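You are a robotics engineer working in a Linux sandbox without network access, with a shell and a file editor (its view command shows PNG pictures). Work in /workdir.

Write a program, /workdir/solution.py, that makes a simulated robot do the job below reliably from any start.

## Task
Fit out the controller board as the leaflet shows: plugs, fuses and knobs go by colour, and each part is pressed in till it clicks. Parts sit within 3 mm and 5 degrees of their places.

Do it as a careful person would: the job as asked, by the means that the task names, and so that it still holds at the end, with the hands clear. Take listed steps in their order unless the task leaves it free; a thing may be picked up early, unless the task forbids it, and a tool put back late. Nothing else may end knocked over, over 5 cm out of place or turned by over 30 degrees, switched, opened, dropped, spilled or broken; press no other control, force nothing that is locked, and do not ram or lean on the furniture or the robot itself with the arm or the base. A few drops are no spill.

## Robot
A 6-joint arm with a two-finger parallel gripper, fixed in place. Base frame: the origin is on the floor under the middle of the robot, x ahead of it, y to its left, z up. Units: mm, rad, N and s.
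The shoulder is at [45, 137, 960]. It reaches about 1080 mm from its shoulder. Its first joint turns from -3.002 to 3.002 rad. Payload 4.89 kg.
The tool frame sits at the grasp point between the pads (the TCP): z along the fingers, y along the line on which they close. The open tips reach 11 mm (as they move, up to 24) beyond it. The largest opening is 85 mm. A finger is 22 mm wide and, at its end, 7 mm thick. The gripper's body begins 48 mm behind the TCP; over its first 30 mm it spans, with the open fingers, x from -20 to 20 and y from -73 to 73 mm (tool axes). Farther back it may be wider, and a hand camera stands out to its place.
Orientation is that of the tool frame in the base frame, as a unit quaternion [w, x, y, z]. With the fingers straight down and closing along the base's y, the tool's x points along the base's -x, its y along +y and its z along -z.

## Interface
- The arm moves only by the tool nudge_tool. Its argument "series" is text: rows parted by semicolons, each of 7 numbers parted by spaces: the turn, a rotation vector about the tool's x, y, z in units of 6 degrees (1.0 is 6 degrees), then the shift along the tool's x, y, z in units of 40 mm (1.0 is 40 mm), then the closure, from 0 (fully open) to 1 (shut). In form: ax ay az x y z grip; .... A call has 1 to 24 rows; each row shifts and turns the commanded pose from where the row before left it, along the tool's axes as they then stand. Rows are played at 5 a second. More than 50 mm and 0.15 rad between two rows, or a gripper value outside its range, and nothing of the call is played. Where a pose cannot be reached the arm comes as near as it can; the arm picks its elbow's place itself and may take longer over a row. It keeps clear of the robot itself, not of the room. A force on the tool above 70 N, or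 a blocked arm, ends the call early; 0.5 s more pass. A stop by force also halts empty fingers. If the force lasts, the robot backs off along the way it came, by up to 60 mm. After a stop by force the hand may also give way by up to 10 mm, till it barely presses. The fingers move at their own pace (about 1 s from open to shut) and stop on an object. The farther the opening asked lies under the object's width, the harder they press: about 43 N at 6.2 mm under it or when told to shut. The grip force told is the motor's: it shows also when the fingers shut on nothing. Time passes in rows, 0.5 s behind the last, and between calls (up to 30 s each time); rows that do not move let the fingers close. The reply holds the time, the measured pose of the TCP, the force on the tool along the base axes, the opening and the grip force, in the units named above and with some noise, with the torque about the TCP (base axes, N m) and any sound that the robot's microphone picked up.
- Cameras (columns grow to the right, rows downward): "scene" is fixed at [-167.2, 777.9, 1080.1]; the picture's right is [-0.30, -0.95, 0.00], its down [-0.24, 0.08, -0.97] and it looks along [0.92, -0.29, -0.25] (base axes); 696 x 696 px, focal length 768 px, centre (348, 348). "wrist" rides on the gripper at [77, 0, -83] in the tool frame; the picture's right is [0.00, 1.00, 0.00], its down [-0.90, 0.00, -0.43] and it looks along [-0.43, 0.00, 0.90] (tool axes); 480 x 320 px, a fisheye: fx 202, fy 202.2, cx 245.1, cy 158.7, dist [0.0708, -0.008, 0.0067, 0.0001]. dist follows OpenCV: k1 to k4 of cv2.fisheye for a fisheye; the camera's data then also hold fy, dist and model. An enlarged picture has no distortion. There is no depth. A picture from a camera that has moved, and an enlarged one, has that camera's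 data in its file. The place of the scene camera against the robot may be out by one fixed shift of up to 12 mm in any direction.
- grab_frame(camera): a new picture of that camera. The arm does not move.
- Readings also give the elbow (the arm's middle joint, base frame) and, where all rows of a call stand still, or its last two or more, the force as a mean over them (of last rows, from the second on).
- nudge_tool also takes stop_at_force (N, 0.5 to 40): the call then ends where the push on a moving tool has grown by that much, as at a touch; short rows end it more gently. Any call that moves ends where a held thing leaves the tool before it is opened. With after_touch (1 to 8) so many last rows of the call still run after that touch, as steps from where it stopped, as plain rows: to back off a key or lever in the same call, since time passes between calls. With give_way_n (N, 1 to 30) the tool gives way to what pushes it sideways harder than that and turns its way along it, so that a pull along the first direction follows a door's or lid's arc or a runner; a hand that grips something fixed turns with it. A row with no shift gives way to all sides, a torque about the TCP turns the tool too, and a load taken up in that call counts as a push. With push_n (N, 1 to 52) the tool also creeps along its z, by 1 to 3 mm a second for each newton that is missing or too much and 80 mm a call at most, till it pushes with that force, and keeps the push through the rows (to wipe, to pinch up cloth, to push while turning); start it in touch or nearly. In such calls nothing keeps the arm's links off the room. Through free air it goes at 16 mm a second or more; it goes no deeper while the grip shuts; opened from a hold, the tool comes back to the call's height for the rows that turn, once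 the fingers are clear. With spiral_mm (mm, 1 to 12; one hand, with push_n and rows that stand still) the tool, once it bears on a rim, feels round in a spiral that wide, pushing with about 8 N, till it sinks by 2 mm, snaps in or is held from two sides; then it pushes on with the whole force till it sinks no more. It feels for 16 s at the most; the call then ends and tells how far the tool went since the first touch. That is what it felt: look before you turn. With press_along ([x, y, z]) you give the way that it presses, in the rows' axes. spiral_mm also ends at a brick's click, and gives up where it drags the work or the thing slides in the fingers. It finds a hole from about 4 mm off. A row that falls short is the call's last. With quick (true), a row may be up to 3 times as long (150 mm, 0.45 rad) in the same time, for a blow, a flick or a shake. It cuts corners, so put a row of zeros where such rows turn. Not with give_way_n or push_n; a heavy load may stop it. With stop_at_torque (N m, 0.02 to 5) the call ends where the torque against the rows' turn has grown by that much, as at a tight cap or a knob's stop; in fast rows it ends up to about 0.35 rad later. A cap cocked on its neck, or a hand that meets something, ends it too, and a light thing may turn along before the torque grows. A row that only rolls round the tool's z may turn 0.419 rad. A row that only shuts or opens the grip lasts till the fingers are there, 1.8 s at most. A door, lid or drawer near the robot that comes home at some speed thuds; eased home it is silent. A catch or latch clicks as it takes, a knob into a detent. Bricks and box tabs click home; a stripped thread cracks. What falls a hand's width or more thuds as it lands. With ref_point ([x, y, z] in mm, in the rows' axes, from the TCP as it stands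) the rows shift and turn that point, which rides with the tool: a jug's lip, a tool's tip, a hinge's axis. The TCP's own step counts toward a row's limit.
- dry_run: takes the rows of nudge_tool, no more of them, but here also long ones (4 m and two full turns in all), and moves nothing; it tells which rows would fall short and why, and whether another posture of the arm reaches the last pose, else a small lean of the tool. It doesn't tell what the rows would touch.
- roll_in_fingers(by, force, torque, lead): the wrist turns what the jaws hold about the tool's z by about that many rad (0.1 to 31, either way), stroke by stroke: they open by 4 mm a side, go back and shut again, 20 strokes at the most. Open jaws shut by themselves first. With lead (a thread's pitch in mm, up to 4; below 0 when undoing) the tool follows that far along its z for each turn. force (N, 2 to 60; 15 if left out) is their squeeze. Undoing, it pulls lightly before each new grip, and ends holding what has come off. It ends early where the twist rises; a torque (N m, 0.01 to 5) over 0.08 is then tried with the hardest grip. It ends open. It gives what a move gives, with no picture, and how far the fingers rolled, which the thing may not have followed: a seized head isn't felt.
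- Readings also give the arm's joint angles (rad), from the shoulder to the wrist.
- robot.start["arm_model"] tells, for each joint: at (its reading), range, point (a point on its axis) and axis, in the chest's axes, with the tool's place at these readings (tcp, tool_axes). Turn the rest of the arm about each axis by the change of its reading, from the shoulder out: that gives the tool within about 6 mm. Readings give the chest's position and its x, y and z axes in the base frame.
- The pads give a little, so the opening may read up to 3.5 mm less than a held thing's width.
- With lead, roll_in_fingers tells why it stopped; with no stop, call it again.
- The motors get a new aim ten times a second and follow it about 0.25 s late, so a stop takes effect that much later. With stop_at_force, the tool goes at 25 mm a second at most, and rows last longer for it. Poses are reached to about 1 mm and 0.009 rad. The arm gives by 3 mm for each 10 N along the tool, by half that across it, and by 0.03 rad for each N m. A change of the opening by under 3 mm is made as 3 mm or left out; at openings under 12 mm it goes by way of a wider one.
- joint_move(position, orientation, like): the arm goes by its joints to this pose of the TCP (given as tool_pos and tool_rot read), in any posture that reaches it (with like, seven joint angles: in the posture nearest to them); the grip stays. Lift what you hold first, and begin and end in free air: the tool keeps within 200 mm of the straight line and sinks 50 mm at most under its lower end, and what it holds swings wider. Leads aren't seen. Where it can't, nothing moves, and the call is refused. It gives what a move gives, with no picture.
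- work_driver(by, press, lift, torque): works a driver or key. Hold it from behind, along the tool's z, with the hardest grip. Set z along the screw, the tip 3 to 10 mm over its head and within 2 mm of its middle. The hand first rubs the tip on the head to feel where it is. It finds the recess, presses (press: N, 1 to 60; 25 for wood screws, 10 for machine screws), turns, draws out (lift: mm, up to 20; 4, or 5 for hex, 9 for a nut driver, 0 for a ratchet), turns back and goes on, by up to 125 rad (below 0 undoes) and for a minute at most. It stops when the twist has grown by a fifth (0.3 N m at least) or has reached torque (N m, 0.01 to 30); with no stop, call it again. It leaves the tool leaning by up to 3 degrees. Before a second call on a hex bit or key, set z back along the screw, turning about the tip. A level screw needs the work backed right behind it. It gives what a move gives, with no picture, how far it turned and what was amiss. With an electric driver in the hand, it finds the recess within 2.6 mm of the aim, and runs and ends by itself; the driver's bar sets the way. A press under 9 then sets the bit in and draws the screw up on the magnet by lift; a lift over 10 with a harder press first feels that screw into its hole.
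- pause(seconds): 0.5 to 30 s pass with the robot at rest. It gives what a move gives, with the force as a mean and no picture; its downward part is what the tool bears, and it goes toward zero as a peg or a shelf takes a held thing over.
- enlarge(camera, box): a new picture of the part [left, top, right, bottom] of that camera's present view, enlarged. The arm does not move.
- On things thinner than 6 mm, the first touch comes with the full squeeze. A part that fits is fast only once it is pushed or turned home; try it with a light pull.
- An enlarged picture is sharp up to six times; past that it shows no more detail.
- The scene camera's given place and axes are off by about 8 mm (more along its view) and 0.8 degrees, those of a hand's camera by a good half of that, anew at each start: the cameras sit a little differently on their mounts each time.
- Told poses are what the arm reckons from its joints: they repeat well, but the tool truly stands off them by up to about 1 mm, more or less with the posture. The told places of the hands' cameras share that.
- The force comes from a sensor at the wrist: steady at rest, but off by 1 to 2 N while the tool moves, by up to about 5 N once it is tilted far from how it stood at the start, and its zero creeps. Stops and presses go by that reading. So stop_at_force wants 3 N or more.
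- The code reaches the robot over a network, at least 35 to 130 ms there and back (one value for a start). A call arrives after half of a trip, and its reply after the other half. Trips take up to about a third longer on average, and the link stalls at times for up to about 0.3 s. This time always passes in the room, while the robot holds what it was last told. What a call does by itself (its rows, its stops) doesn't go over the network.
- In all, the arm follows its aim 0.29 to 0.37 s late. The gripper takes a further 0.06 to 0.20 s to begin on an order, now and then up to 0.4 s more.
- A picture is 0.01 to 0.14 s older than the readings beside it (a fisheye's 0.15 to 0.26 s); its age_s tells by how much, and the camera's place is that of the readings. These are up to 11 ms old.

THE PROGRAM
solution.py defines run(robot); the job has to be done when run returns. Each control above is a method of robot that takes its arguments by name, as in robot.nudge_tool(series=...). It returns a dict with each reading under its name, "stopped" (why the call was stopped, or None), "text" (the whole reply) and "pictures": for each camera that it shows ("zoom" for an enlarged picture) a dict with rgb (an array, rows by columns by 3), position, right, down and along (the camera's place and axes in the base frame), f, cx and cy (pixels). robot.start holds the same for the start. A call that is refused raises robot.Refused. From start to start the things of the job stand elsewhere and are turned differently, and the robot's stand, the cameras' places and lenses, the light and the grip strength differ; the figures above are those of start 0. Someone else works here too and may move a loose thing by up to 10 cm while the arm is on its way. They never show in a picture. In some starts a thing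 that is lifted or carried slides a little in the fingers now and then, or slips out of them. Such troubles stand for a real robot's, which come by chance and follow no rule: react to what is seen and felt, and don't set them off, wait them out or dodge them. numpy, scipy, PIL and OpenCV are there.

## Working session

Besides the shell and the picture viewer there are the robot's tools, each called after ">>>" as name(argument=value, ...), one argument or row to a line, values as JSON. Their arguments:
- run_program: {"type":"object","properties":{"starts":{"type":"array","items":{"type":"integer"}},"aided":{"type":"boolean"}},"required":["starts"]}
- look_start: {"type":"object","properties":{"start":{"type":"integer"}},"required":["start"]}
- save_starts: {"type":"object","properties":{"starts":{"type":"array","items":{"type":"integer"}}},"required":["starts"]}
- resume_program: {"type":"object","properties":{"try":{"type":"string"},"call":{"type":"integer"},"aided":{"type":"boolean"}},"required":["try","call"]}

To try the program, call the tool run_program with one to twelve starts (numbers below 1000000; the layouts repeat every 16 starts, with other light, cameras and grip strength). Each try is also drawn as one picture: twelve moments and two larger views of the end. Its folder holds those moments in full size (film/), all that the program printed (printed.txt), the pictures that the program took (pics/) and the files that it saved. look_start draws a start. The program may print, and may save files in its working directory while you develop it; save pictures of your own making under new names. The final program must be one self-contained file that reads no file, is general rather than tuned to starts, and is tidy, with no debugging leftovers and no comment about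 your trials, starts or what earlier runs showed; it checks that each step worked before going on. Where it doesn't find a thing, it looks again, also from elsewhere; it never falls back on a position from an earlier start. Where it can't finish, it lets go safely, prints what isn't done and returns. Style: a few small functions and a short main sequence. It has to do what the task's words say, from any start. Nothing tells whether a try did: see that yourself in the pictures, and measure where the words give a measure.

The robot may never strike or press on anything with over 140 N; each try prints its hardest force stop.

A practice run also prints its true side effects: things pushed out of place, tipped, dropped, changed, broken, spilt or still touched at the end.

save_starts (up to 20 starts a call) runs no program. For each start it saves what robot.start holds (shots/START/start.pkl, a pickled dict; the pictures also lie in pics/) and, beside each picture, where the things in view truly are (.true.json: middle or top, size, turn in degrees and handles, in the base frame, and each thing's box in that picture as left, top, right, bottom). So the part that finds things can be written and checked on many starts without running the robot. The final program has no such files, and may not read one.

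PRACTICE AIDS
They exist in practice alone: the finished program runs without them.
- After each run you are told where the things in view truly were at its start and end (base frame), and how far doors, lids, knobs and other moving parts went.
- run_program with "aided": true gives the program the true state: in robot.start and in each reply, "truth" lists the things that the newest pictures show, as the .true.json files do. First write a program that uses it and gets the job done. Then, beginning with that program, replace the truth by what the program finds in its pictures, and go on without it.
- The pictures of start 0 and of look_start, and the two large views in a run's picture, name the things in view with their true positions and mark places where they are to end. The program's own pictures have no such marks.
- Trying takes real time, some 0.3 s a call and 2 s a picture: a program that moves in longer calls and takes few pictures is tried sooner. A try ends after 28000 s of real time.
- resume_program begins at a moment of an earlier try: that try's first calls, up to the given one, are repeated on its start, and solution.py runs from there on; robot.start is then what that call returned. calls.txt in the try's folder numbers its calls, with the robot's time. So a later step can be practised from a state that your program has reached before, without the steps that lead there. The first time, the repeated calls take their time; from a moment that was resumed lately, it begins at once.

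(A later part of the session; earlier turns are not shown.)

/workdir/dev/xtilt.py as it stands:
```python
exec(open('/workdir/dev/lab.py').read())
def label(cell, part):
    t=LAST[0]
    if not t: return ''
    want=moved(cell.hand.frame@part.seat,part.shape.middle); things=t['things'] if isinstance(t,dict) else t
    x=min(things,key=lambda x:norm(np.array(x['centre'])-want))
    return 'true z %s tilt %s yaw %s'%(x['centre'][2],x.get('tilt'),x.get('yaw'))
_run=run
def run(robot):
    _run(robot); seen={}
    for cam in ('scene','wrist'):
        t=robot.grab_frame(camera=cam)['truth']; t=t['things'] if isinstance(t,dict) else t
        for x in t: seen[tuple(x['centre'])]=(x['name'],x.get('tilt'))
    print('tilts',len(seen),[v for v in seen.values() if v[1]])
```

>>> run_program(
  starts=[264,265,266,267,275,279,287,272,273,276,277,282],
  aided=true,
)

```text
start 264: the program ran to its end; ended at 1300 s after 615 calls; force stops 0; side effects: none; picture: runs/030_start264/film.png
truly, at the start (base frame, mm): green terminal plug middle [570.0, 771.0, 757.0], turned 155.0 degrees; orange terminal plug middle [521.0, 705.0, 757.0], turned -131.0 degrees; blue terminal plug middle [523.0, 625.0, 768.0], turned -45.0 degrees; grey terminal plug middle [570.0, 610.0, 763.0], turned -62.0 degrees; white relay middle [454.0, 590.0, 767.0], turned -34.0 degrees; white relay middle [403.0, 707.0, 761.0], turned 117.0 degrees; white relay middle [379.0, 680.0, 762.0], turned -32.0 degrees; red fuse middle [416.0, 557.0, 767.0], turned -45.0 degrees; blue fuse middle [402.0, 501.0, 755.0], turned -77.0 degrees; yellow fuse middle [352.0, 629.0, 759.0], turned -49.0 degrees; plug-in transformer middle [830.0, 202.0, 767.0], turned -157.0 degrees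; purple driver card middle [669.0, 236.0, 760.0], turned 129.0 degrees; purple driver card middle [614.0, 287.0, 760.0], turned -98.0 degrees; red knob middle [757.0, 201.0, 764.0], turned -39.0 degrees; white knob middle [693.0, 290.0, 764.0], turned -45.0 degrees; blue knob middle [732.0, 251.0, 764.0], turned -45.0 degrees
truly, at the end (base frame, mm): green terminal plug middle [599.0, 541.0, 784.0], turned 134.0 degrees; orange terminal plug middle [631.0, 509.0, 784.0], turned 136.0 degrees; blue terminal plug middle [667.0, 473.0, 784.0], turned -45.0 degrees; grey terminal plug middle [705.0, 435.0, 784.0], turned 135.0 degrees; white relay middle [613.0, 458.0, 787.0], turned 135.0 degrees; white relay middle [587.0, 484.0, 787.0], turned 135.0 degrees; white relay middle [561.0, 510.0, 787.0], turned 135.0 degrees; red fuse middle [522.0, 476.0, 783.0], turned 135.0 degrees; blue fuse middle [545.0, 453.0, 783.0], turned 135.0 degrees; yellow fuse middle [567.0, 430.0, 783.0], turned 135.0 degrees; plug-in transformer middle [640.0, 431.0, 787.0], turned 135.0 degrees; purple driver card middle [665.0, 381.0, 792.0], turned 135.0 degrees; purple driver card middle [691.0, 407.0, 792.0], turned 135.0 degrees; red knob middle [592.0, 402.0, 786.0], turned -38.0 degrees; white knob middle [618.0, 377.0, 786.0], turned -70.0 degrees; blue knob middle [643.0, 351.0, 786.0], turned -31.0 degrees
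copper transformer: stopped in row 8: the held thing left the tool; the commanded pose is now the measured one
white relay: stopped in row 18: the held thing left the tool; the commanded pose is now the measured one
All parts are fitted.
1299.5 182.702171704 [0, 0, 0, 0, 1, 0, 1, 0, 0, 0, 0, 0, 0, 0, 0, 0] 3
tilts 16 [('white relay', 2), ('white relay', 1)]

start 265: the program ran to its end; ended at 1766 s after 789 calls; force stops 0; side effects: none; picture: runs/030_start265/film.png
truly, at the start (base frame, mm): green terminal plug middle [499.0, 923.0, 757.0], turned -146.0 degrees; orange terminal plug middle [542.0, 820.0, 760.0], turned 73.0 degrees; blue terminal plug middle [590.0, 748.0, 763.0], turned 87.0 degrees; grey terminal plug middle [590.0, 700.0, 768.0], turned -45.0 degrees; white relay middle [485.0, 718.0, 767.0], turned 153.0 degrees; white relay middle [375.0, 727.0, 764.0], turned 8.0 degrees; white relay middle [389.0, 663.0, 763.0], turned -135.0 degrees; red fuse middle [458.0, 708.0, 759.0], turned -48.0 degrees; blue fuse middle [445.0, 596.0, 753.0], turned 26.0 degrees; yellow fuse middle [419.0, 738.0, 759.0], turned 97.0 degrees; plug-in transformer middle [902.0, 322.0, 764.0], turned 63.0 degrees; purple driver card middle [828.0, 502.0, 764.0], turned -58.0 degrees; purple driver card middle [745.0, 360.0, 763.0], turned -179.0 degrees; red knob middle [827.0, 349.0, 764.0], turned -143.0 degrees; white knob middle [667.0, 369.0, 760.0], turned -51.0 degrees; blue knob middle [712.0, 325.0, 758.0], turned -172.0 degrees
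truly, at the end (base frame, mm): green terminal plug middle [634.0, 648.0, 784.0], turned 135.0 degrees; orange terminal plug middle [667.0, 615.0, 784.0], turned 135.0 degrees; blue terminal plug middle [702.0, 580.0, 784.0], turned -45.0 degrees; grey terminal plug middle [740.0, 542.0, 784.0], turned -45.0 degrees; white relay middle [648.0, 565.0, 787.0], turned 135.0 degrees; white relay middle [622.0, 590.0, 787.0], turned 135.0 degrees; white relay middle [597.0, 616.0, 787.0], turned 135.0 degrees; red fuse middle [557.0, 582.0, 783.0], turned 136.0 degrees; blue fuse middle [580.0, 559.0, 783.0], turned 135.0 degrees; yellow fuse middle [603.0, 537.0, 783.0], turned 135.0 degrees; plug-in transformer middle [675.0, 537.0, 787.0], turned -45.0 degrees; purple driver card middle [726.0, 513.0, 792.0], turned 135.0 degrees; purple driver card middle [701.0, 488.0, 792.0], turned 135.0 degrees; red knob middle [628.0, 508.0, 786.0], turned -137.0 degrees; white knob middle [653.0, 483.0, 786.0], turned -92.0 degrees; blue knob middle [679.0, 458.0, 786.0], turned 123.0 degrees
blue plug: stopped in row 5: the held thing left the tool; the commanded pose is now the measured one
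copper transformer: stopped in row 6: the held thing left the tool; the commanded pose is now the measured one
All parts are fitted.
1765.2 210.01830316 [0, 0, 1, 0, 1, 0, 0, 0, 0, 0, 0, 0, 0, 0, 0, 0] 3
tilts 16 []

start 266: the program ran to its end; ended at 1507 s after 679 calls; force stops 0; side effects: none; picture: runs/030_start266/film.png
truly, at the start (base frame, mm): green terminal plug middle [544.0, 758.0, 757.0], turned -101.0 degrees; orange terminal plug middle [577.0, 703.0, 762.0], turned 178.0 degrees; blue terminal plug middle [559.0, 660.0, 768.0], turned -45.0 degrees; grey terminal plug middle [608.0, 668.0, 763.0], turned 83.0 degrees; white relay middle [461.0, 626.0, 766.0], turned 128.0 degrees; white relay middle [527.0, 555.0, 764.0], turned -52.0 degrees; white relay middle [460.0, 570.0, 764.0], turned -76.0 degrees; red fuse middle [409.0, 594.0, 759.0], turned 71.0 degrees; blue fuse middle [494.0, 475.0, 753.0], turned -20.0 degrees; yellow fuse middle [412.0, 631.0, 767.0], turned -45.0 degrees; plug-in transformer middle [887.0, 281.0, 770.0], turned 116.0 degrees; purple driver card middle [702.0, 341.0, 763.0], turned -141.0 degrees; purple driver card middle [822.0, 180.0, 760.0], turned 167.0 degrees; red knob middle [814.0, 268.0, 764.0], turned 65.0 degrees; white knob middle [777.0, 312.0, 764.0], turned 85.0 degrees; blue knob middle [754.0, 238.0, 764.0], turned 134.0 degrees
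truly, at the end (base frame, mm): green terminal plug middle [634.0, 577.0, 784.0], turned 135.0 degrees; orange terminal plug middle [666.0, 545.0, 784.0], turned 135.0 degrees; blue terminal plug middle [702.0, 509.0, 784.0], turned -45.0 degrees; grey terminal plug middle [740.0, 471.0, 784.0], turned -45.0 degrees; white relay middle [622.0, 520.0, 787.0], turned 135.0 degrees; white relay middle [596.0, 545.0, 787.0], turned 135.0 degrees; white relay middle [647.0, 494.0, 787.0], turned 135.0 degrees; red fuse middle [557.0, 511.0, 783.0], turned 135.0 degrees; blue fuse middle [579.0, 489.0, 783.0], turned 135.0 degrees; yellow fuse middle [602.0, 466.0, 783.0], turned 135.0 degrees; plug-in transformer middle [675.0, 467.0, 787.0], turned 135.0 degrees; purple driver card middle [700.0, 417.0, 792.0], turned 135.0 degrees; purple driver card middle [726.0, 443.0, 792.0], turned 135.0 degrees; red knob middle [627.0, 438.0, 786.0], turned -18.0 degrees; white knob middle [653.0, 412.0, 786.0], turned 25.0 degrees; blue knob middle [678.0, 387.0, 786.0], turned 94.0 degrees
grey plug: stopped in row 5: the held thing left the tool; the commanded pose is now the measured one
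grey plug: stopped in row 20: the held thing left the tool; the commanded pose is now the measured one
All parts are fitted.
1506.9 230.16372728 [0, 0, 0, 2, 0, 0, 0, 0, 0, 0, 0, 0, 0, 0, 0, 0] 4
tilts 16 []

start 267: the program ran to its end; ended at 1341 s after 608 calls; force stops 0; side effects: none; picture: runs/030_start267/film.png
truly, at the start (base frame, mm): green terminal plug middle [532.0, 687.0, 768.0], turned -45.0 degrees; orange terminal plug middle [576.0, 680.0, 763.0], turned 92.0 degrees; blue terminal plug middle [594.0, 625.0, 768.0], turned -45.0 degrees; grey terminal plug middle [649.0, 648.0, 757.0], turned -74.0 degrees; white relay middle [488.0, 677.0, 767.0], turned 163.0 degrees; white relay middle [510.0, 573.0, 764.0], turned 128.0 degrees; white relay middle [487.0, 602.0, 765.0], turned -42.0 degrees; red fuse middle [478.0, 491.0, 753.0], turned -69.0 degrees; blue fuse middle [518.0, 450.0, 753.0], turned 177.0 degrees; yellow fuse middle [428.0, 618.0, 759.0], turned -70.0 degrees; plug-in transformer middle [588.0, 374.0, 764.0], turned 46.0 degrees; purple driver card middle [829.0, 359.0, 766.0], turned 157.0 degrees; purple driver card middle [954.0, 248.0, 761.0], turned -98.0 degrees; red knob middle [841.0, 212.0, 764.0], turned -45.0 degrees; white knob middle [732.0, 230.0, 758.0], turned 84.0 degrees; blue knob middle [800.0, 226.0, 764.0], turned 111.0 degrees
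truly, at the end (base frame, mm): green terminal plug middle [669.0, 541.0, 784.0], turned -45.0 degrees; orange terminal plug middle [702.0, 509.0, 784.0], turned 135.0 degrees; blue terminal plug middle [737.0, 473.0, 784.0], turned -45.0 degrees; grey terminal plug middle [776.0, 435.0, 784.0], turned 135.0 degrees; white relay middle [683.0, 459.0, 787.0], turned 136.0 degrees; white relay middle [658.0, 484.0, 787.0], turned 135.0 degrees; white relay middle [632.0, 510.0, 787.0], turned 135.0 degrees; red fuse middle [592.0, 475.0, 783.0], turned 135.0 degrees; blue fuse middle [615.0, 453.0, 783.0], turned 135.0 degrees; yellow fuse middle [638.0, 430.0, 783.0], turned 135.0 degrees; plug-in transformer middle [710.0, 431.0, 787.0], turned 135.0 degrees; purple driver card middle [761.0, 407.0, 792.0], turned 135.0 degrees; purple driver card middle [736.0, 381.0, 792.0], turned 135.0 degrees; red knob middle [663.0, 402.0, 786.0], turned -88.0 degrees; white knob middle [688.0, 377.0, 786.0], turned 51.0 degrees; blue knob middle [714.0, 351.0, 786.0], turned 96.0 degrees
white relay: the part has moved
All parts are fitted.
1340.5 190.362441909 [0, 0, 0, 0, 0, 0, 1, 0, 0, 0, 0, 0, 0, 0, 0, 0] 2
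tilts 16 [('white relay', 2)]

start 275: the program ran to its end; ended at 1414 s after 609 calls; force stops 0; side effects: none; picture: runs/030_start275/film.png
truly, at the start (base frame, mm): green terminal plug middle [567.0, 652.0, 768.0], turned -45.0 degrees; orange terminal plug middle [598.0, 621.0, 768.0], turned -45.0 degrees; blue terminal plug middle [643.0, 625.0, 763.0], turned -128.0 degrees; grey terminal plug middle [660.0, 559.0, 768.0], turned -45.0 degrees; white relay middle [550.0, 443.0, 764.0], turned 172.0 degrees; white relay middle [529.0, 666.0, 764.0], turned -126.0 degrees; white relay middle [499.0, 501.0, 764.0], turned 37.0 degrees; red fuse middle [572.0, 536.0, 762.0], turned -27.0 degrees; blue fuse middle [557.0, 506.0, 759.0], turned -79.0 degrees; yellow fuse middle [508.0, 584.0, 759.0], turned -119.0 degrees; plug-in transformer middle [842.0, 272.0, 770.0], turned -32.0 degrees; purple driver card middle [906.0, 214.0, 764.0], turned -166.0 degrees; purple driver card middle [764.0, 243.0, 763.0], turned 89.0 degrees; red knob middle [869.0, 146.0, 764.0], turned 79.0 degrees; white knob middle [782.0, 192.0, 758.0], turned -90.0 degrees; blue knob middle [834.0, 182.0, 764.0], turned 9.0 degrees
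truly, at the end (base frame, mm): green terminal plug middle [704.0, 506.0, 784.0], turned -45.0 degrees; orange terminal plug middle [737.0, 473.0, 784.0], turned -45.0 degrees; blue terminal plug middle [773.0, 438.0, 784.0], turned 135.0 degrees; grey terminal plug middle [811.0, 400.0, 784.0], turned -45.0 degrees; white relay middle [667.0, 474.0, 787.0], turned 135.0 degrees; white relay middle [718.0, 423.0, 787.0], turned 134.0 degrees; white relay middle [692.0, 449.0, 787.0], turned 136.0 degrees; red fuse middle [627.0, 440.0, 783.0], turned 136.0 degrees; blue fuse middle [650.0, 418.0, 783.0], turned 135.0 degrees; yellow fuse middle [673.0, 395.0, 783.0], turned -44.0 degrees; plug-in transformer middle [746.0, 396.0, 787.0], turned -45.0 degrees; purple driver card middle [771.0, 346.0, 792.0], turned 135.0 degrees; purple driver card middle [797.0, 372.0, 792.0], turned 135.0 degrees; red knob middle [698.0, 367.0, 786.0], turned 90.0 degrees; white knob middle [724.0, 341.0, 786.0], turned -140.0 degrees; blue knob middle [749.0, 316.0, 786.0], turned 29.0 degrees
yellow fuse: the grip missed
All parts are fitted.
1413.8 204.320059246 [0, 0, 0, 0, 0, 0, 0, 0, 0, 0, 0, 0, 3, 0, 0, 0] 2
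tilts 16 [('white relay', 1), ('white relay', 1)]

start 279: the program ran to its end; ended at 1359 s after 612 calls; force stops 0; side effects: none; picture: runs/030_start279/film.png
truly, at the start (base frame, mm): green terminal plug middle [537.0, 672.0, 763.0], turned -33.0 degrees; orange terminal plug middle [598.0, 621.0, 768.0], turned -45.0 degrees; blue terminal plug middle [678.0, 618.0, 757.0], turned -102.0 degrees; grey terminal plug middle [660.0, 559.0, 768.0], turned -45.0 degrees; white relay middle [608.0, 372.0, 762.0], turned 114.0 degrees; white relay middle [570.0, 527.0, 767.0], turned -152.0 degrees; white relay middle [730.0, 573.0, 758.0], turned -25.0 degrees; red fuse middle [528.0, 467.0, 759.0], turned 177.0 degrees; blue fuse middle [560.0, 411.0, 753.0], turned 125.0 degrees; yellow fuse middle [423.0, 590.0, 753.0], turned 52.0 degrees; plug-in transformer middle [920.0, 323.0, 772.0], turned 39.0 degrees; purple driver card middle [963.0, 205.0, 763.0], turned 33.0 degrees; purple driver card middle [1014.0, 229.0, 760.0], turned -28.0 degrees; red knob middle [898.0, 154.0, 764.0], turned -81.0 degrees; white knob middle [751.0, 221.0, 758.0], turned 34.0 degrees; blue knob middle [869.0, 241.0, 764.0], turned -140.0 degrees
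truly, at the end (base frame, mm): green terminal plug middle [705.0, 506.0, 784.0], turned 136.0 degrees; orange terminal plug middle [737.0, 473.0, 784.0], turned -45.0 degrees; blue terminal plug middle [773.0, 438.0, 784.0], turned 135.0 degrees; grey terminal plug middle [811.0, 400.0, 784.0], turned -45.0 degrees; white relay middle [667.0, 474.0, 787.0], turned 135.0 degrees; white relay middle [693.0, 448.0, 787.0], turned 135.0 degrees; white relay middle [718.0, 423.0, 787.0], turned 136.0 degrees; red fuse middle [628.0, 440.0, 783.0], turned 135.0 degrees; blue fuse middle [650.0, 417.0, 783.0], turned 135.0 degrees; yellow fuse middle [673.0, 394.0, 783.0], turned 135.0 degrees; plug-in transformer middle [746.0, 395.0, 787.0], turned -45.0 degrees; purple driver card middle [797.0, 371.0, 792.0], turned 135.0 degrees; purple driver card middle [771.0, 346.0, 792.0], turned 136.0 degrees; red knob middle [698.0, 366.0, 786.0], turned -63.0 degrees; white knob middle [724.0, 341.0, 786.0], turned -13.0 degrees; blue knob middle [749.0, 316.0, 786.0], turned -130.0 degrees
All parts are fitted.
1358.5 169.235458705 [0, 0, 0, 0, 0, 0, 0, 0, 0, 0, 0, 0, 0, 0, 0, 0] 1
tilts 16 [('white relay', 1), ('white relay', 1)]

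start 287: the program ran to its end; ended at 1352 s after 603 calls; force stops 0; side effects: none; picture: runs/030_start287/film.png
truly, at the start (base frame, mm): green terminal plug middle [534.0, 747.0, 761.0], turned 100.0 degrees; orange terminal plug middle [569.0, 701.0, 763.0], turned 9.0 degrees; blue terminal plug middle [622.0, 718.0, 757.0], turned -129.0 degrees; grey terminal plug middle [590.0, 629.0, 768.0], turned -45.0 degrees; white relay middle [338.0, 631.0, 758.0], turned 5.0 degrees; white relay middle [401.0, 705.0, 761.0], turned -3.0 degrees; white relay middle [487.0, 616.0, 767.0], turned -12.0 degrees; red fuse middle [432.0, 585.0, 759.0], turned -65.0 degrees; blue fuse middle [468.0, 540.0, 759.0], turned 107.0 degrees; yellow fuse middle [397.0, 652.0, 759.0], turned -57.0 degrees; plug-in transformer middle [907.0, 298.0, 770.0], turned -86.0 degrees; purple driver card middle [859.0, 213.0, 757.0], turned 3.0 degrees; purple driver card middle [592.0, 384.0, 761.0], turned -74.0 degrees; red knob middle [779.0, 239.0, 764.0], turned 150.0 degrees; white knob middle [725.0, 296.0, 764.0], turned 104.0 degrees; blue knob middle [767.0, 286.0, 764.0], turned -45.0 degrees
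truly, at the end (base frame, mm): green terminal plug middle [634.0, 577.0, 784.0], turned 135.0 degrees; orange terminal plug middle [667.0, 544.0, 784.0], turned 135.0 degrees; blue terminal plug middle [702.0, 509.0, 784.0], turned 135.0 degrees; grey terminal plug middle [740.0, 471.0, 784.0], turned -45.0 degrees; white relay middle [597.0, 545.0, 787.0], turned 136.0 degrees; white relay middle [622.0, 520.0, 787.0], turned 135.0 degrees; white relay middle [647.0, 494.0, 787.0], turned 135.0 degrees; red fuse middle [557.0, 511.0, 783.0], turned 135.0 degrees; blue fuse middle [580.0, 488.0, 783.0], turned 135.0 degrees; yellow fuse middle [603.0, 466.0, 783.0], turned 135.0 degrees; plug-in transformer middle [675.0, 467.0, 787.0], turned -45.0 degrees; purple driver card middle [726.0, 443.0, 792.0], turned 135.0 degrees; purple driver card middle [701.0, 417.0, 792.0], turned 136.0 degrees; red knob middle [628.0, 438.0, 786.0], turned 130.0 degrees; white knob middle [653.0, 412.0, 786.0], turned 89.0 degrees; blue knob middle [679.0, 387.0, 786.0], turned -36.0 degrees
red knob: the part has moved
All parts are fitted.
1352.0 166.902594315 [0, 0, 0, 0, 0, 0, 0, 0, 0, 0, 0, 0, 0, 1, 0, 0] 2
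tilts 16 [('white relay', 2)]

start 272: the program ran to its end; ended at 1811 s after 785 calls; force stops 0; side effects: none; picture: runs/030_start272/film.png
truly, at the start (base frame, mm): green terminal plug middle [547.0, 813.0, 758.0], turned 94.0 degrees; orange terminal plug middle [562.0, 752.0, 763.0], turned -30.0 degrees; blue terminal plug middle [641.0, 721.0, 758.0], turned -62.0 degrees; grey terminal plug middle [625.0, 665.0, 768.0], turned -45.0 degrees; white relay middle [457.0, 608.0, 764.0], turned 94.0 degrees; white relay middle [505.0, 645.0, 764.0], turned 175.0 degrees; white relay middle [692.0, 678.0, 758.0], turned -96.0 degrees; red fuse middle [479.0, 566.0, 753.0], turned -141.0 degrees; blue fuse middle [505.0, 559.0, 759.0], turned 27.0 degrees; yellow fuse middle [360.0, 672.0, 753.0], turned 120.0 degrees; plug-in transformer middle [642.0, 392.0, 765.0], turned 66.0 degrees; purple driver card middle [817.0, 404.0, 763.0], turned 48.0 degrees; purple driver card middle [886.0, 277.0, 763.0], turned 94.0 degrees; red knob middle [846.0, 247.0, 764.0], turned -31.0 degrees; white knob middle [757.0, 355.0, 764.0], turned -45.0 degrees; blue knob middle [794.0, 242.0, 758.0], turned 23.0 degrees
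truly, at the end (base frame, mm): green terminal plug middle [669.0, 612.0, 784.0], turned 135.0 degrees; orange terminal plug middle [702.0, 580.0, 784.0], turned 135.0 degrees; blue terminal plug middle [737.0, 544.0, 784.0], turned -45.0 degrees; grey terminal plug middle [775.0, 506.0, 784.0], turned -45.0 degrees; white relay middle [657.0, 555.0, 787.0], turned 135.0 degrees; white relay middle [683.0, 529.0, 787.0], turned 135.0 degrees; white relay middle [632.0, 580.0, 787.0], turned -45.0 degrees; red fuse middle [592.0, 547.0, 783.0], turned 135.0 degrees; blue fuse middle [615.0, 524.0, 783.0], turned 135.0 degrees; yellow fuse middle [637.0, 501.0, 783.0], turned 135.0 degrees; plug-in transformer middle [710.0, 502.0, 787.0], turned 135.0 degrees; purple driver card middle [736.0, 452.0, 792.0], turned 135.0 degrees; purple driver card middle [761.0, 478.0, 792.0], turned 135.0 degrees; red knob middle [663.0, 473.0, 786.0], turned -17.0 degrees; white knob middle [688.0, 447.0, 786.0], turned -102.0 degrees; blue knob middle [714.0, 422.0, 786.0], turned -30.0 degrees
blue plug: there is no way there
All parts are fitted.
1810.8 193.671039824 [0, 0, 1, 0, 0, 0, 0, 0, 0, 0, 1, 0, 0, 0, 0, 0] 1
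tilts 16 [('white relay', 1)]

start 273: the program did not end by itself; ended at 700 s after 330 calls; force stops 0; side effects: none; picture: runs/030_start273/film.png
truly, at the start (base frame, mm): green terminal plug middle [534.0, 797.0, 763.0], turned 47.0 degrees; orange terminal plug middle [528.0, 762.0, 768.0], turned -45.0 degrees; blue terminal plug middle [559.0, 731.0, 768.0], turned -45.0 degrees; grey terminal plug middle [617.0, 748.0, 757.0], turned -51.0 degrees; white relay middle [457.0, 718.0, 767.0], turned -54.0 degrees; white relay middle [353.0, 680.0, 758.0], turned 126.0 degrees; white relay middle [399.0, 731.0, 764.0], turned -68.0 degrees; red fuse middle [435.0, 600.0, 753.0], turned -165.0 degrees; blue fuse middle [485.0, 607.0, 759.0], turned 42.0 degrees; yellow fuse middle [408.0, 657.0, 759.0], turned -153.0 degrees; plug-in transformer middle [940.0, 374.0, 767.0], turned 11.0 degrees; purple driver card middle [747.0, 438.0, 763.0], turned 97.0 degrees; purple driver card middle [757.0, 275.0, 759.0], turned 93.0 degrees; red knob middle [838.0, 310.0, 764.0], turned -69.0 degrees; white knob middle [706.0, 376.0, 764.0], turned -169.0 degrees; blue knob middle [781.0, 352.0, 764.0], turned -55.0 degrees
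truly, at the end (base frame, mm): green terminal plug middle [634.0, 647.0, 784.0], turned 134.0 degrees; orange terminal plug middle [666.0, 615.0, 784.0], turned -45.0 degrees; blue terminal plug middle [701.0, 580.0, 784.0], turned -45.0 degrees; grey terminal plug middle [740.0, 541.0, 784.0], turned 135.0 degrees; white relay middle [596.0, 616.0, 787.0], turned 134.0 degrees; white relay middle [621.0, 590.0, 787.0], turned 134.0 degrees; white relay middle [647.0, 565.0, 787.0], turned 135.0 degrees; red fuse middle [435.0, 600.0, 753.0], turned -165.0 degrees; blue fuse middle [486.0, 607.0, 759.0], turned 42.0 degrees; yellow fuse middle [409.0, 657.0, 759.0], turned -153.0 degrees; plug-in transformer middle [674.0, 537.0, 787.0], turned -45.0 degrees; purple driver card middle [747.0, 438.0, 763.0], turned 97.0 degrees; purple driver card middle [756.0, 275.0, 759.0], turned 93.0 degrees; red knob middle [838.0, 311.0, 764.0], turned -69.0 degrees; white knob middle [706.0, 376.0, 764.0], turned -169.0 degrees; blue knob middle [781.0, 352.0, 764.0], turned -55.0 degrees

start 276: the program ran to its end; ended at 1230 s after 583 calls; force stops 0; side effects: none; picture: runs/030_start276/film.png
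truly, at the start (base frame, mm): green terminal plug middle [489.0, 742.0, 757.0], turned 1.0 degrees; orange terminal plug middle [450.0, 678.0, 763.0], turned -126.0 degrees; blue terminal plug middle [453.0, 625.0, 768.0], turned -45.0 degrees; grey terminal plug middle [528.0, 676.0, 757.0], turned -150.0 degrees; white relay middle [333.0, 628.0, 767.0], turned -21.0 degrees; white relay middle [281.0, 584.0, 764.0], turned 130.0 degrees; white relay middle [398.0, 649.0, 764.0], turned -160.0 degrees; red fuse middle [365.0, 561.0, 759.0], turned 147.0 degrees; blue fuse middle [384.0, 518.0, 767.0], turned -45.0 degrees; yellow fuse middle [306.0, 596.0, 767.0], turned -45.0 degrees; plug-in transformer middle [651.0, 342.0, 770.0], turned -19.0 degrees; purple driver card middle [802.0, 277.0, 763.0], turned 136.0 degrees; purple driver card middle [447.0, 369.0, 757.0], turned 174.0 degrees; red knob middle [650.0, 202.0, 764.0], turned 39.0 degrees; white knob middle [609.0, 275.0, 764.0], turned 38.0 degrees; blue knob middle [660.0, 273.0, 764.0], turned 100.0 degrees
truly, at the end (base frame, mm): green terminal plug middle [528.0, 541.0, 784.0], turned 136.0 degrees; orange terminal plug middle [560.0, 509.0, 784.0], turned 135.0 degrees; blue terminal plug middle [596.0, 473.0, 784.0], turned -45.0 degrees; grey terminal plug middle [634.0, 435.0, 784.0], turned 135.0 degrees; white relay middle [541.0, 459.0, 787.0], turned 135.0 degrees; white relay middle [490.0, 510.0, 787.0], turned -45.0 degrees; white relay middle [515.0, 484.0, 787.0], turned 135.0 degrees; red fuse middle [450.0, 476.0, 783.0], turned 135.0 degrees; blue fuse middle [473.0, 453.0, 783.0], turned 135.0 degrees; yellow fuse middle [496.0, 430.0, 783.0], turned 135.0 degrees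; plug-in transformer middle [568.0, 431.0, 787.0], turned -45.0 degrees; purple driver card middle [594.0, 382.0, 792.0], turned 135.0 degrees; purple driver card middle [619.0, 407.0, 792.0], turned 135.0 degrees; red knob middle [521.0, 402.0, 786.0], turned 1.0 degrees; white knob middle [547.0, 377.0, 786.0], turned 9.0 degrees; blue knob middle [572.0, 351.0, 786.0], turned 109.0 degrees
All parts are fitted.
1229.7 143.165053462 [0, 0, 0, 0, 0, 0, 0, 0, 0, 0, 0, 0, 0, 0, 0, 0] 1
tilts 16 [('grey terminal plug', 1), ('white relay', 1), ('white relay', 2)]

start 277: the program ran to its end; ended at 1421 s after 655 calls; force stops 0; side effects: none; picture: runs/030_start277/film.png
truly, at the start (base frame, mm): green terminal plug middle [489.0, 793.0, 757.0], turned 162.0 degrees; orange terminal plug middle [607.0, 767.0, 757.0], turned -67.0 degrees; blue terminal plug middle [559.0, 660.0, 768.0], turned -45.0 degrees; grey terminal plug middle [608.0, 677.0, 761.0], turned 147.0 degrees; white relay middle [488.0, 649.0, 767.0], turned 18.0 degrees; white relay middle [569.0, 400.0, 761.0], turned 87.0 degrees; white relay middle [478.0, 691.0, 766.0], turned 152.0 degrees; red fuse middle [441.0, 615.0, 759.0], turned 102.0 degrees; blue fuse middle [467.0, 568.0, 759.0], turned 56.0 degrees; yellow fuse middle [350.0, 640.0, 757.0], turned -153.0 degrees; plug-in transformer middle [801.0, 181.0, 767.0], turned -45.0 degrees; purple driver card middle [885.0, 245.0, 761.0], turned 4.0 degrees; purple driver card middle [816.0, 431.0, 765.0], turned -128.0 degrees; red knob middle [838.0, 269.0, 764.0], turned 163.0 degrees; white knob middle [776.0, 292.0, 764.0], turned 66.0 degrees; blue knob middle [750.0, 221.0, 760.0], turned -30.0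 degrees
truly, at the end (base frame, mm): green terminal plug middle [634.0, 577.0, 784.0], turned 135.0 degrees; orange terminal plug middle [666.0, 544.0, 784.0], turned 135.0 degrees; blue terminal plug middle [702.0, 509.0, 784.0], turned -45.0 degrees; grey terminal plug middle [740.0, 471.0, 784.0], turned 135.0 degrees; white relay middle [647.0, 494.0, 787.0], turned 135.0 degrees; white relay middle [596.0, 545.0, 787.0], turned 135.0 degrees; white relay middle [622.0, 520.0, 787.0], turned 135.0 degrees; red fuse middle [557.0, 511.0, 783.0], turned 135.0 degrees; blue fuse middle [579.0, 489.0, 783.0], turned 135.0 degrees; yellow fuse middle [602.0, 466.0, 783.0], turned 135.0 degrees; plug-in transformer middle [675.0, 467.0, 787.0], turned -45.0 degrees; purple driver card middle [700.0, 417.0, 792.0], turned 135.0 degrees; purple driver card middle [726.0, 443.0, 792.0], turned 135.0 degrees; red knob middle [627.0, 438.0, 786.0], turned 75.0 degrees; white knob middle [653.0, 412.0, 786.0], turned 75.0 degrees; blue knob middle [678.0, 387.0, 786.0], turned -154.0 degrees
All parts are fitted.
1420.9 173.821618248 [0, 0, 0, 0, 0, 0, 0, 0, 0, 0, 0, 0, 0, 0, 0, 0] 1
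tilts 16 [('white relay', 1)]

start 282: the program ran to its end; ended at 1210 s after 560 calls; force stops 0; side effects: none; picture: runs/030_start282/film.png
truly, at the start (base frame, mm): green terminal plug middle [544.0, 758.0, 757.0], turned -101.0 degrees; orange terminal plug middle [577.0, 704.0, 762.0], turned 178.0 degrees; blue terminal plug middle [558.0, 661.0, 768.0], turned -45.0 degrees; grey terminal plug middle [608.0, 668.0, 763.0], turned 83.0 degrees; white relay middle [461.0, 626.0, 766.0], turned 128.0 degrees; white relay middle [527.0, 555.0, 764.0], turned -52.0 degrees; white relay middle [459.0, 570.0, 764.0], turned -76.0 degrees; red fuse middle [409.0, 594.0, 759.0], turned 71.0 degrees; blue fuse middle [493.0, 475.0, 753.0], turned -20.0 degrees; yellow fuse middle [412.0, 632.0, 767.0], turned -45.0 degrees; plug-in transformer middle [887.0, 282.0, 770.0], turned 116.0 degrees; purple driver card middle [702.0, 341.0, 763.0], turned -141.0 degrees; purple driver card middle [822.0, 180.0, 760.0], turned 167.0 degrees; red knob middle [814.0, 268.0, 764.0], turned 65.0 degrees; white knob middle [777.0, 312.0, 764.0], turned 85.0 degrees; blue knob middle [754.0, 238.0, 764.0], turned 134.0 degrees
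truly, at the end (base frame, mm): green terminal plug middle [634.0, 577.0, 784.0], turned 135.0 degrees; orange terminal plug middle [667.0, 545.0, 784.0], turned 135.0 degrees; blue terminal plug middle [702.0, 509.0, 784.0], turned -45.0 degrees; grey terminal plug middle [740.0, 471.0, 784.0], turned 135.0 degrees; white relay middle [648.0, 494.0, 787.0], turned 135.0 degrees; white relay middle [597.0, 546.0, 787.0], turned 135.0 degrees; white relay middle [622.0, 520.0, 787.0], turned 135.0 degrees; red fuse middle [557.0, 511.0, 783.0], turned 135.0 degrees; blue fuse middle [580.0, 489.0, 783.0], turned 135.0 degrees; yellow fuse middle [603.0, 466.0, 783.0], turned 135.0 degrees; plug-in transformer middle [675.0, 467.0, 787.0], turned 135.0 degrees; purple driver card middle [726.0, 443.0, 792.0], turned 136.0 degrees; purple driver card middle [701.0, 417.0, 792.0], turned 135.0 degrees; red knob middle [628.0, 438.0, 786.0], turned 21.0 degrees; white knob middle [653.0, 413.0, 786.0], turned 39.0 degrees; blue knob middle [679.0, 387.0, 786.0], turned 159.0 degrees
All parts are fitted.
1210.0 166.807955713 [0, 0, 0, 0, 0, 0, 0, 0, 0, 0, 0, 0, 0, 0, 0, 0] 1
tilts 16 [('white relay', 2)]
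```

```bash
cd /workdir && cp dev/solution_v10.py solution.py && wc -l solution.py && ls runs | tail -30 && ls runs/030_start273 && tail -30 runs/030_start273/calls.txt && cat runs/030_start273/printed.txt | tail -20
```

```text
1428 solution.py
026_start251
026_start252
026_start253
026_start254
026_start255
027_start256
027_start257
027_start258
027_start259
027_start260
027_start261
027_start262
027_start263
027_start268
027_start269
027_start270
027_start271
029_start271
030_start264
030_start265
030_start266
030_start267
030_start272
030_start273
030_start275
030_start276
030_start277
030_start279
030_start282
030_start287
calls.txt
film
film.png
k001.pkl
k002.pkl
k003.pkl
k004.pkl
k005.pkl
k006.pkl
k007.pkl
k008.pkl
k009.pkl
k010.pkl
k011.pkl
k012.pkl
k013.pkl
k014.pkl
k015.pkl
k016.pkl
k017.pkl
k018.pkl
k019.pkl
k020.pkl
k021.pkl
k022.pkl
k023.pkl
k024.pkl
k025.pkl
k026.pkl
k027.pkl
k028.pkl
k029.pkl
k030.pkl
k031.pkl
k032.pkl
k033.pkl
k034.pkl
k035.pkl
k036.pkl
k037.pkl
k038.pkl
k039.pkl
k040.pkl
k041.pkl
k042.pkl
k043.pkl
k044.pkl
k045.pkl
k046.pkl
log.txt
pics
printed.txt
solution.py
301 636.0 s nudge_tool
302 638.7 s nudge_tool
303 640.7 s nudge_tool
304 641.8 s nudge_tool
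305 643.4 s nudge_tool
306 644.7 s nudge_tool
307 646.5 s nudge_tool
308 649.2 s nudge_tool
309 649.3 s enlarge
310 652.8 s nudge_tool
311 652.9 s enlarge
312 657.8 s nudge_tool
313 657.8 s enlarge
314 660.6 s nudge_tool
315 666.2 s nudge_tool
316 671.7 s nudge_tool
317 673.8 s nudge_tool
318 673.8 s enlarge
319 675.8 s nudge_tool
320 677.9 s nudge_tool
321 679.2 s nudge_tool
322 680.5 s nudge_tool
323 686.2 s nudge_tool
324 687.7 s nudge_tool
325 687.7 s enlarge
326 691.2 s nudge_tool
327 695.1 s nudge_tool
328 697.1 s nudge_tool
329 698.6 s nudge_tool
330 699.5 s nudge_tool
```

```bash
cd /workdir && tail -40 runs/030_start273/log.txt; ls -la --time-style=full-iso runs/030_start273 | tail -20; ls -la --time-style=full-iso runs/030_start273/pics | tail -6; cat dev/xtilt.py; for r in runs/030_*; do echo $r $(wc -l < $r/calls.txt) $(tail -1 $r/calls.txt) $(stat -c %y $r/calls.txt); done
```

```text
 632.5       . 3  [-254.54  -23.26   53.77] F [-0.07 -0.92 -0.7 ] w 22.0  
 636.0       . 14  [ -57.32 -133.76   58.27] F [-0.42 -0.28 -0.1 ] w 22.0  
 638.7       . 10 {'stop_at_force': 4} [ -58.09 -134.26   35.67] F [-0.21 -0.07  0.1 ] w 22.0  
 640.7       . 8 {'stop_at_force': 3} [ -57.32 -133.48   30.17] F [-0.42  0.14  1.  ] w 22.0 stopped in row 7: the force on the tool changed by as much as was aske 
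 641.8       . 1  [ -57.32 -133.48   30.07] F [-0.57 -0.    0.2 ] w 26.7  
 643.4       . 4  [ -57.39 -133.41   60.17] F [-0.35  0.21 -0.2 ] w 26.7  
 644.7       . 3  [ -57.18 -133.34   93.27] F [-0.42 -0.14 -0.2 ] w 26.7  
 644.7 clear 69.65934573133559
 646.5       . 1  [ -57.18 -133.34   93.37] F [-0.49 -0.21 -0.3 ] w 85.3  
 649.2       . 10  [ -56.05 -101.38   86.97] F [-0.07  1.06  1.2 ] w 85.3  
 652.8       . 14  [ -20.05 -167.91   77.57] F [-0.78 -1.63 -1.5 ] w 85.3  
 657.8       . 21  [  -0.61 -141.54   71.77] F [-1.91  0.07  0.5 ] w 85.3  
 657.8 inspect white relay [ -57. -134.    9.] 1180 0.76 [-0.12  0.    0.52  0.    0.    0.  ]
 657.8       keep 43 inspect
 657.8 move white relay (0.77, True, 22, array([-84.,   6.,  23.]), [65, 25], -0.4)
 660.6       . 1  [  -0.61 -141.54   71.77] F [-2.05  0.21  0.2 ] w 29.6  
 666.2       . 55  [ -40.06 -145.22   96.87] F [ 0.78 -1.2  -0.9 ] w 29.6  
 671.7       . 55  [ -80.72 -148.26   94.67] F [ 1.41 -2.4  -3.6 ] w 29.6  
 673.8       . 55  [ -84.75 -149.04   53.37] F [ 1.7  -2.69 -3.5 ] w 29.6  
 673.8 before 0.84 [ 0.26  0.3  -0.24]
 673.8       keep 44 before
 675.8       . 6 {'stop_at_force': 6} [ -84.19 -148.19   36.37] F [ 1.63 -2.33 -3.6 ] w 29.6  
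 677.9       . 7 {'stop_at_force': 5} [ -83.69 -148.83   23.77] F [ 1.49 -3.18 -3.3 ] w 29.6  
 679.2       . 1  [ -83.69 -148.83   23.77] F [ 1.41 -3.11 -3.2 ] w 22.0  
 679.2 gripped 22.0 [-0.58  0.38  0.63  0.    0.01 -0.  ]
 680.5       . 3  [ -83.69 -148.97   40.17] F [ 1.06 -2.47 -4.3 ] w 22.0  
 686.2       . 28  [-83.92  -9.74  93.97] F [-0.78 -2.19 -1.2 ] w 22.0  
 687.7       . 28  [-83.42  -9.81  88.47] F [-0.28 -1.7  -1.2 ] w 22.0  
 687.7 in hand [0.92] [ 0.61 -0.95  0.29 -0.18 -0.05  0.  ]
 687.7       keep 45 hand
 687.7 board 0.85 [-0.23  0.21  0.11]
 687.7       keep 46 board
 691.2       . 21 {'stop_at_force': 4} [-84.08  -9.99  73.47] F [-0.21 -1.06 -0.8 ] w 22.0 stopped in row 14: the force on the tool changed by as much as was ask 
 691.2 touch [-0.54  0.5   6.57]
 695.1       . 16 {'stop_at_force': 28} [-83.94 -10.27  66.07] F [-0.85 -2.97 21.9 ] w 22.0  {'heard': 'snap'}
 695.1 pressed [-0.4   0.22 -0.83] 1
 697.1       . 1  [-84.01 -10.34  66.17] F [-0.49 -1.63 -1.3 ] w 26.7  
 698.6       . 4  [-83.94 -10.69  81.27] F [-0.42 -1.84 -2.1 ] w 26.7  
 699.5       . 1  [-83.87 -10.76  95.57] F [-0.07 -1.91 -1.7 ] w 26.7  
 699.5 clear 69.56730114492294
-rw-r--r--   1 agent agent  375221 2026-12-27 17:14:55.516975204 +0000 k031.pkl
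-rw-r--r--   1 agent agent  375561 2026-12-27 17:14:55.534391967 +0000 k032.pkl
-rw-r--r--   1 agent agent  366966 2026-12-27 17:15:24.560557058 +0000 k033.pkl
-rw-r--r--   1 agent agent  932269 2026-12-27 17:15:40.380906674 +0000 k034.pkl
-rw-r--r--   1 agent agent  318655 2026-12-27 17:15:47.955814622 +0000 k035.pkl
-rw-r--r--   1 agent agent  956340 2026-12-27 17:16:23.452260761 +0000 k036.pkl
-rw-r--r--   1 agent agent  334490 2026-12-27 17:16:30.337941186 +0000 k037.pkl
-rw-r--r--   1 agent agent  368729 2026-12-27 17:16:51.795645453 +0000 k038.pkl
-rw-r--r--   1 agent agent  369052 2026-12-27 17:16:51.811233114 +0000 k039.pkl
-rw-r--r--   1 agent agent  357702 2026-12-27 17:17:22.883930519 +0000 k040.pkl
-rw-r--r--   1 agent agent  942888 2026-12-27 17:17:31.553824561 +0000 k041.pkl
-rw-r--r--   1 agent agent  312485 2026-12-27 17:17:39.713290457 +0000 k042.pkl
-rw-r--r--   1 agent agent  930589 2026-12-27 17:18:07.275971971 +0000 k043.pkl
-rw-r--r--   1 agent agent  332599 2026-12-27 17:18:16.442269978 +0000 k044.pkl
-rw-r--r--   1 agent agent  353887 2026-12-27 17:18:29.075759333 +0000 k045.pkl
-rw-r--r--   1 agent agent  353916 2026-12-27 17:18:29.092081545 +0000 k046.pkl
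-rw-r--r--   1 agent agent   27402 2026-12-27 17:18:47.626271293 +0000 log.txt
drwxr-xr-x   2 agent agent   12288 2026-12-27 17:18:29.043213230 +0000 pics
-rw-r--r--   1 agent agent       0 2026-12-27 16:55:56.723580586 +0000 printed.txt
-rw-r--r--   1 agent agent      43 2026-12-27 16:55:56.420154899 +0000 solution.py
-rw-r--r-- 1 agent agent    200 1970-01-01 00:00:00.000000000 +0000 356_zoom.json
-rw-r--r-- 1 agent agent 317989 1970-01-01 00:00:00.000000000 +0000 356_zoom.png
-rw-r--r-- 1 agent agent    196 1970-01-01 00:00:00.000000000 +0000 361_zoom.json
-rw-r--r-- 1 agent agent 321560 1970-01-01 00:00:00.000000000 +0000 361_zoom.png
-rw-r--r-- 1 agent agent    196 1970-01-01 00:00:00.000000000 +0000 369_zoom.json
-rw-r--r-- 1 agent agent 338919 1970-01-01 00:00:00.000000000 +0000 369_zoom.png
exec(open('/workdir/dev/lab.py').read())
def label(cell, part):
    t=LAST[0]
    if not t: return ''
    want=moved(cell.hand.frame@part.seat,part.shape.middle); things=t['things'] if isinstance(t,dict) else t
    x=min(things,key=lambda x:norm(np.array(x['centre'])-want))
    return 'true z %s tilt %s yaw %s'%(x['centre'][2],x.get('tilt'),x.get('yaw'))
_run=run
def run(robot):
    _run(robot); seen={}
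    for cam in ('scene','wrist'):
        t=robot.grab_frame(camera=cam)['truth']; t=t['things'] if isinstance(t,dict) else t
        for x in t: seen[tuple(x['centre'])]=(x['name'],x.get('tilt'))
    print('tilts',len(seen),[v for v in seen.values() if v[1]])
runs/030_start264 615 615 1299.6 s grab_frame 1970-01-01 00:00:00.000000000 +0000
runs/030_start265 789 789 1765.5 s grab_frame 1970-01-01 00:00:00.000000000 +0000
runs/030_start266 679 679 1507.0 s grab_frame 1970-01-01 00:00:00.000000000 +0000
runs/030_start267 608 608 1340.7 s grab_frame 1970-01-01 00:00:00.000000000 +0000
runs/030_start272 785 785 1811.0 s grab_frame 1970-01-01 00:00:00.000000000 +0000
runs/030_start273 330 330 699.5 s nudge_tool 1970-01-01 00:00:00.000000000 +0000
runs/030_start275 609 609 1414.1 s grab_frame 1970-01-01 00:00:00.000000000 +0000
runs/030_start276 583 583 1229.8 s grab_frame 1970-01-01 00:00:00.000000000 +0000
runs/030_start277 655 655 1421.1 s grab_frame 1970-01-01 00:00:00.000000000 +0000
runs/030_start279 612 612 1358.7 s grab_frame 1970-01-01 00:00:00.000000000 +0000
runs/030_start282 560 560 1210.1 s grab_frame 1970-01-01 00:00:00.000000000 +0000
runs/030_start287 603 603 1352.2 s grab_frame 1970-01-01 00:00:00.000000000 +0000
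```

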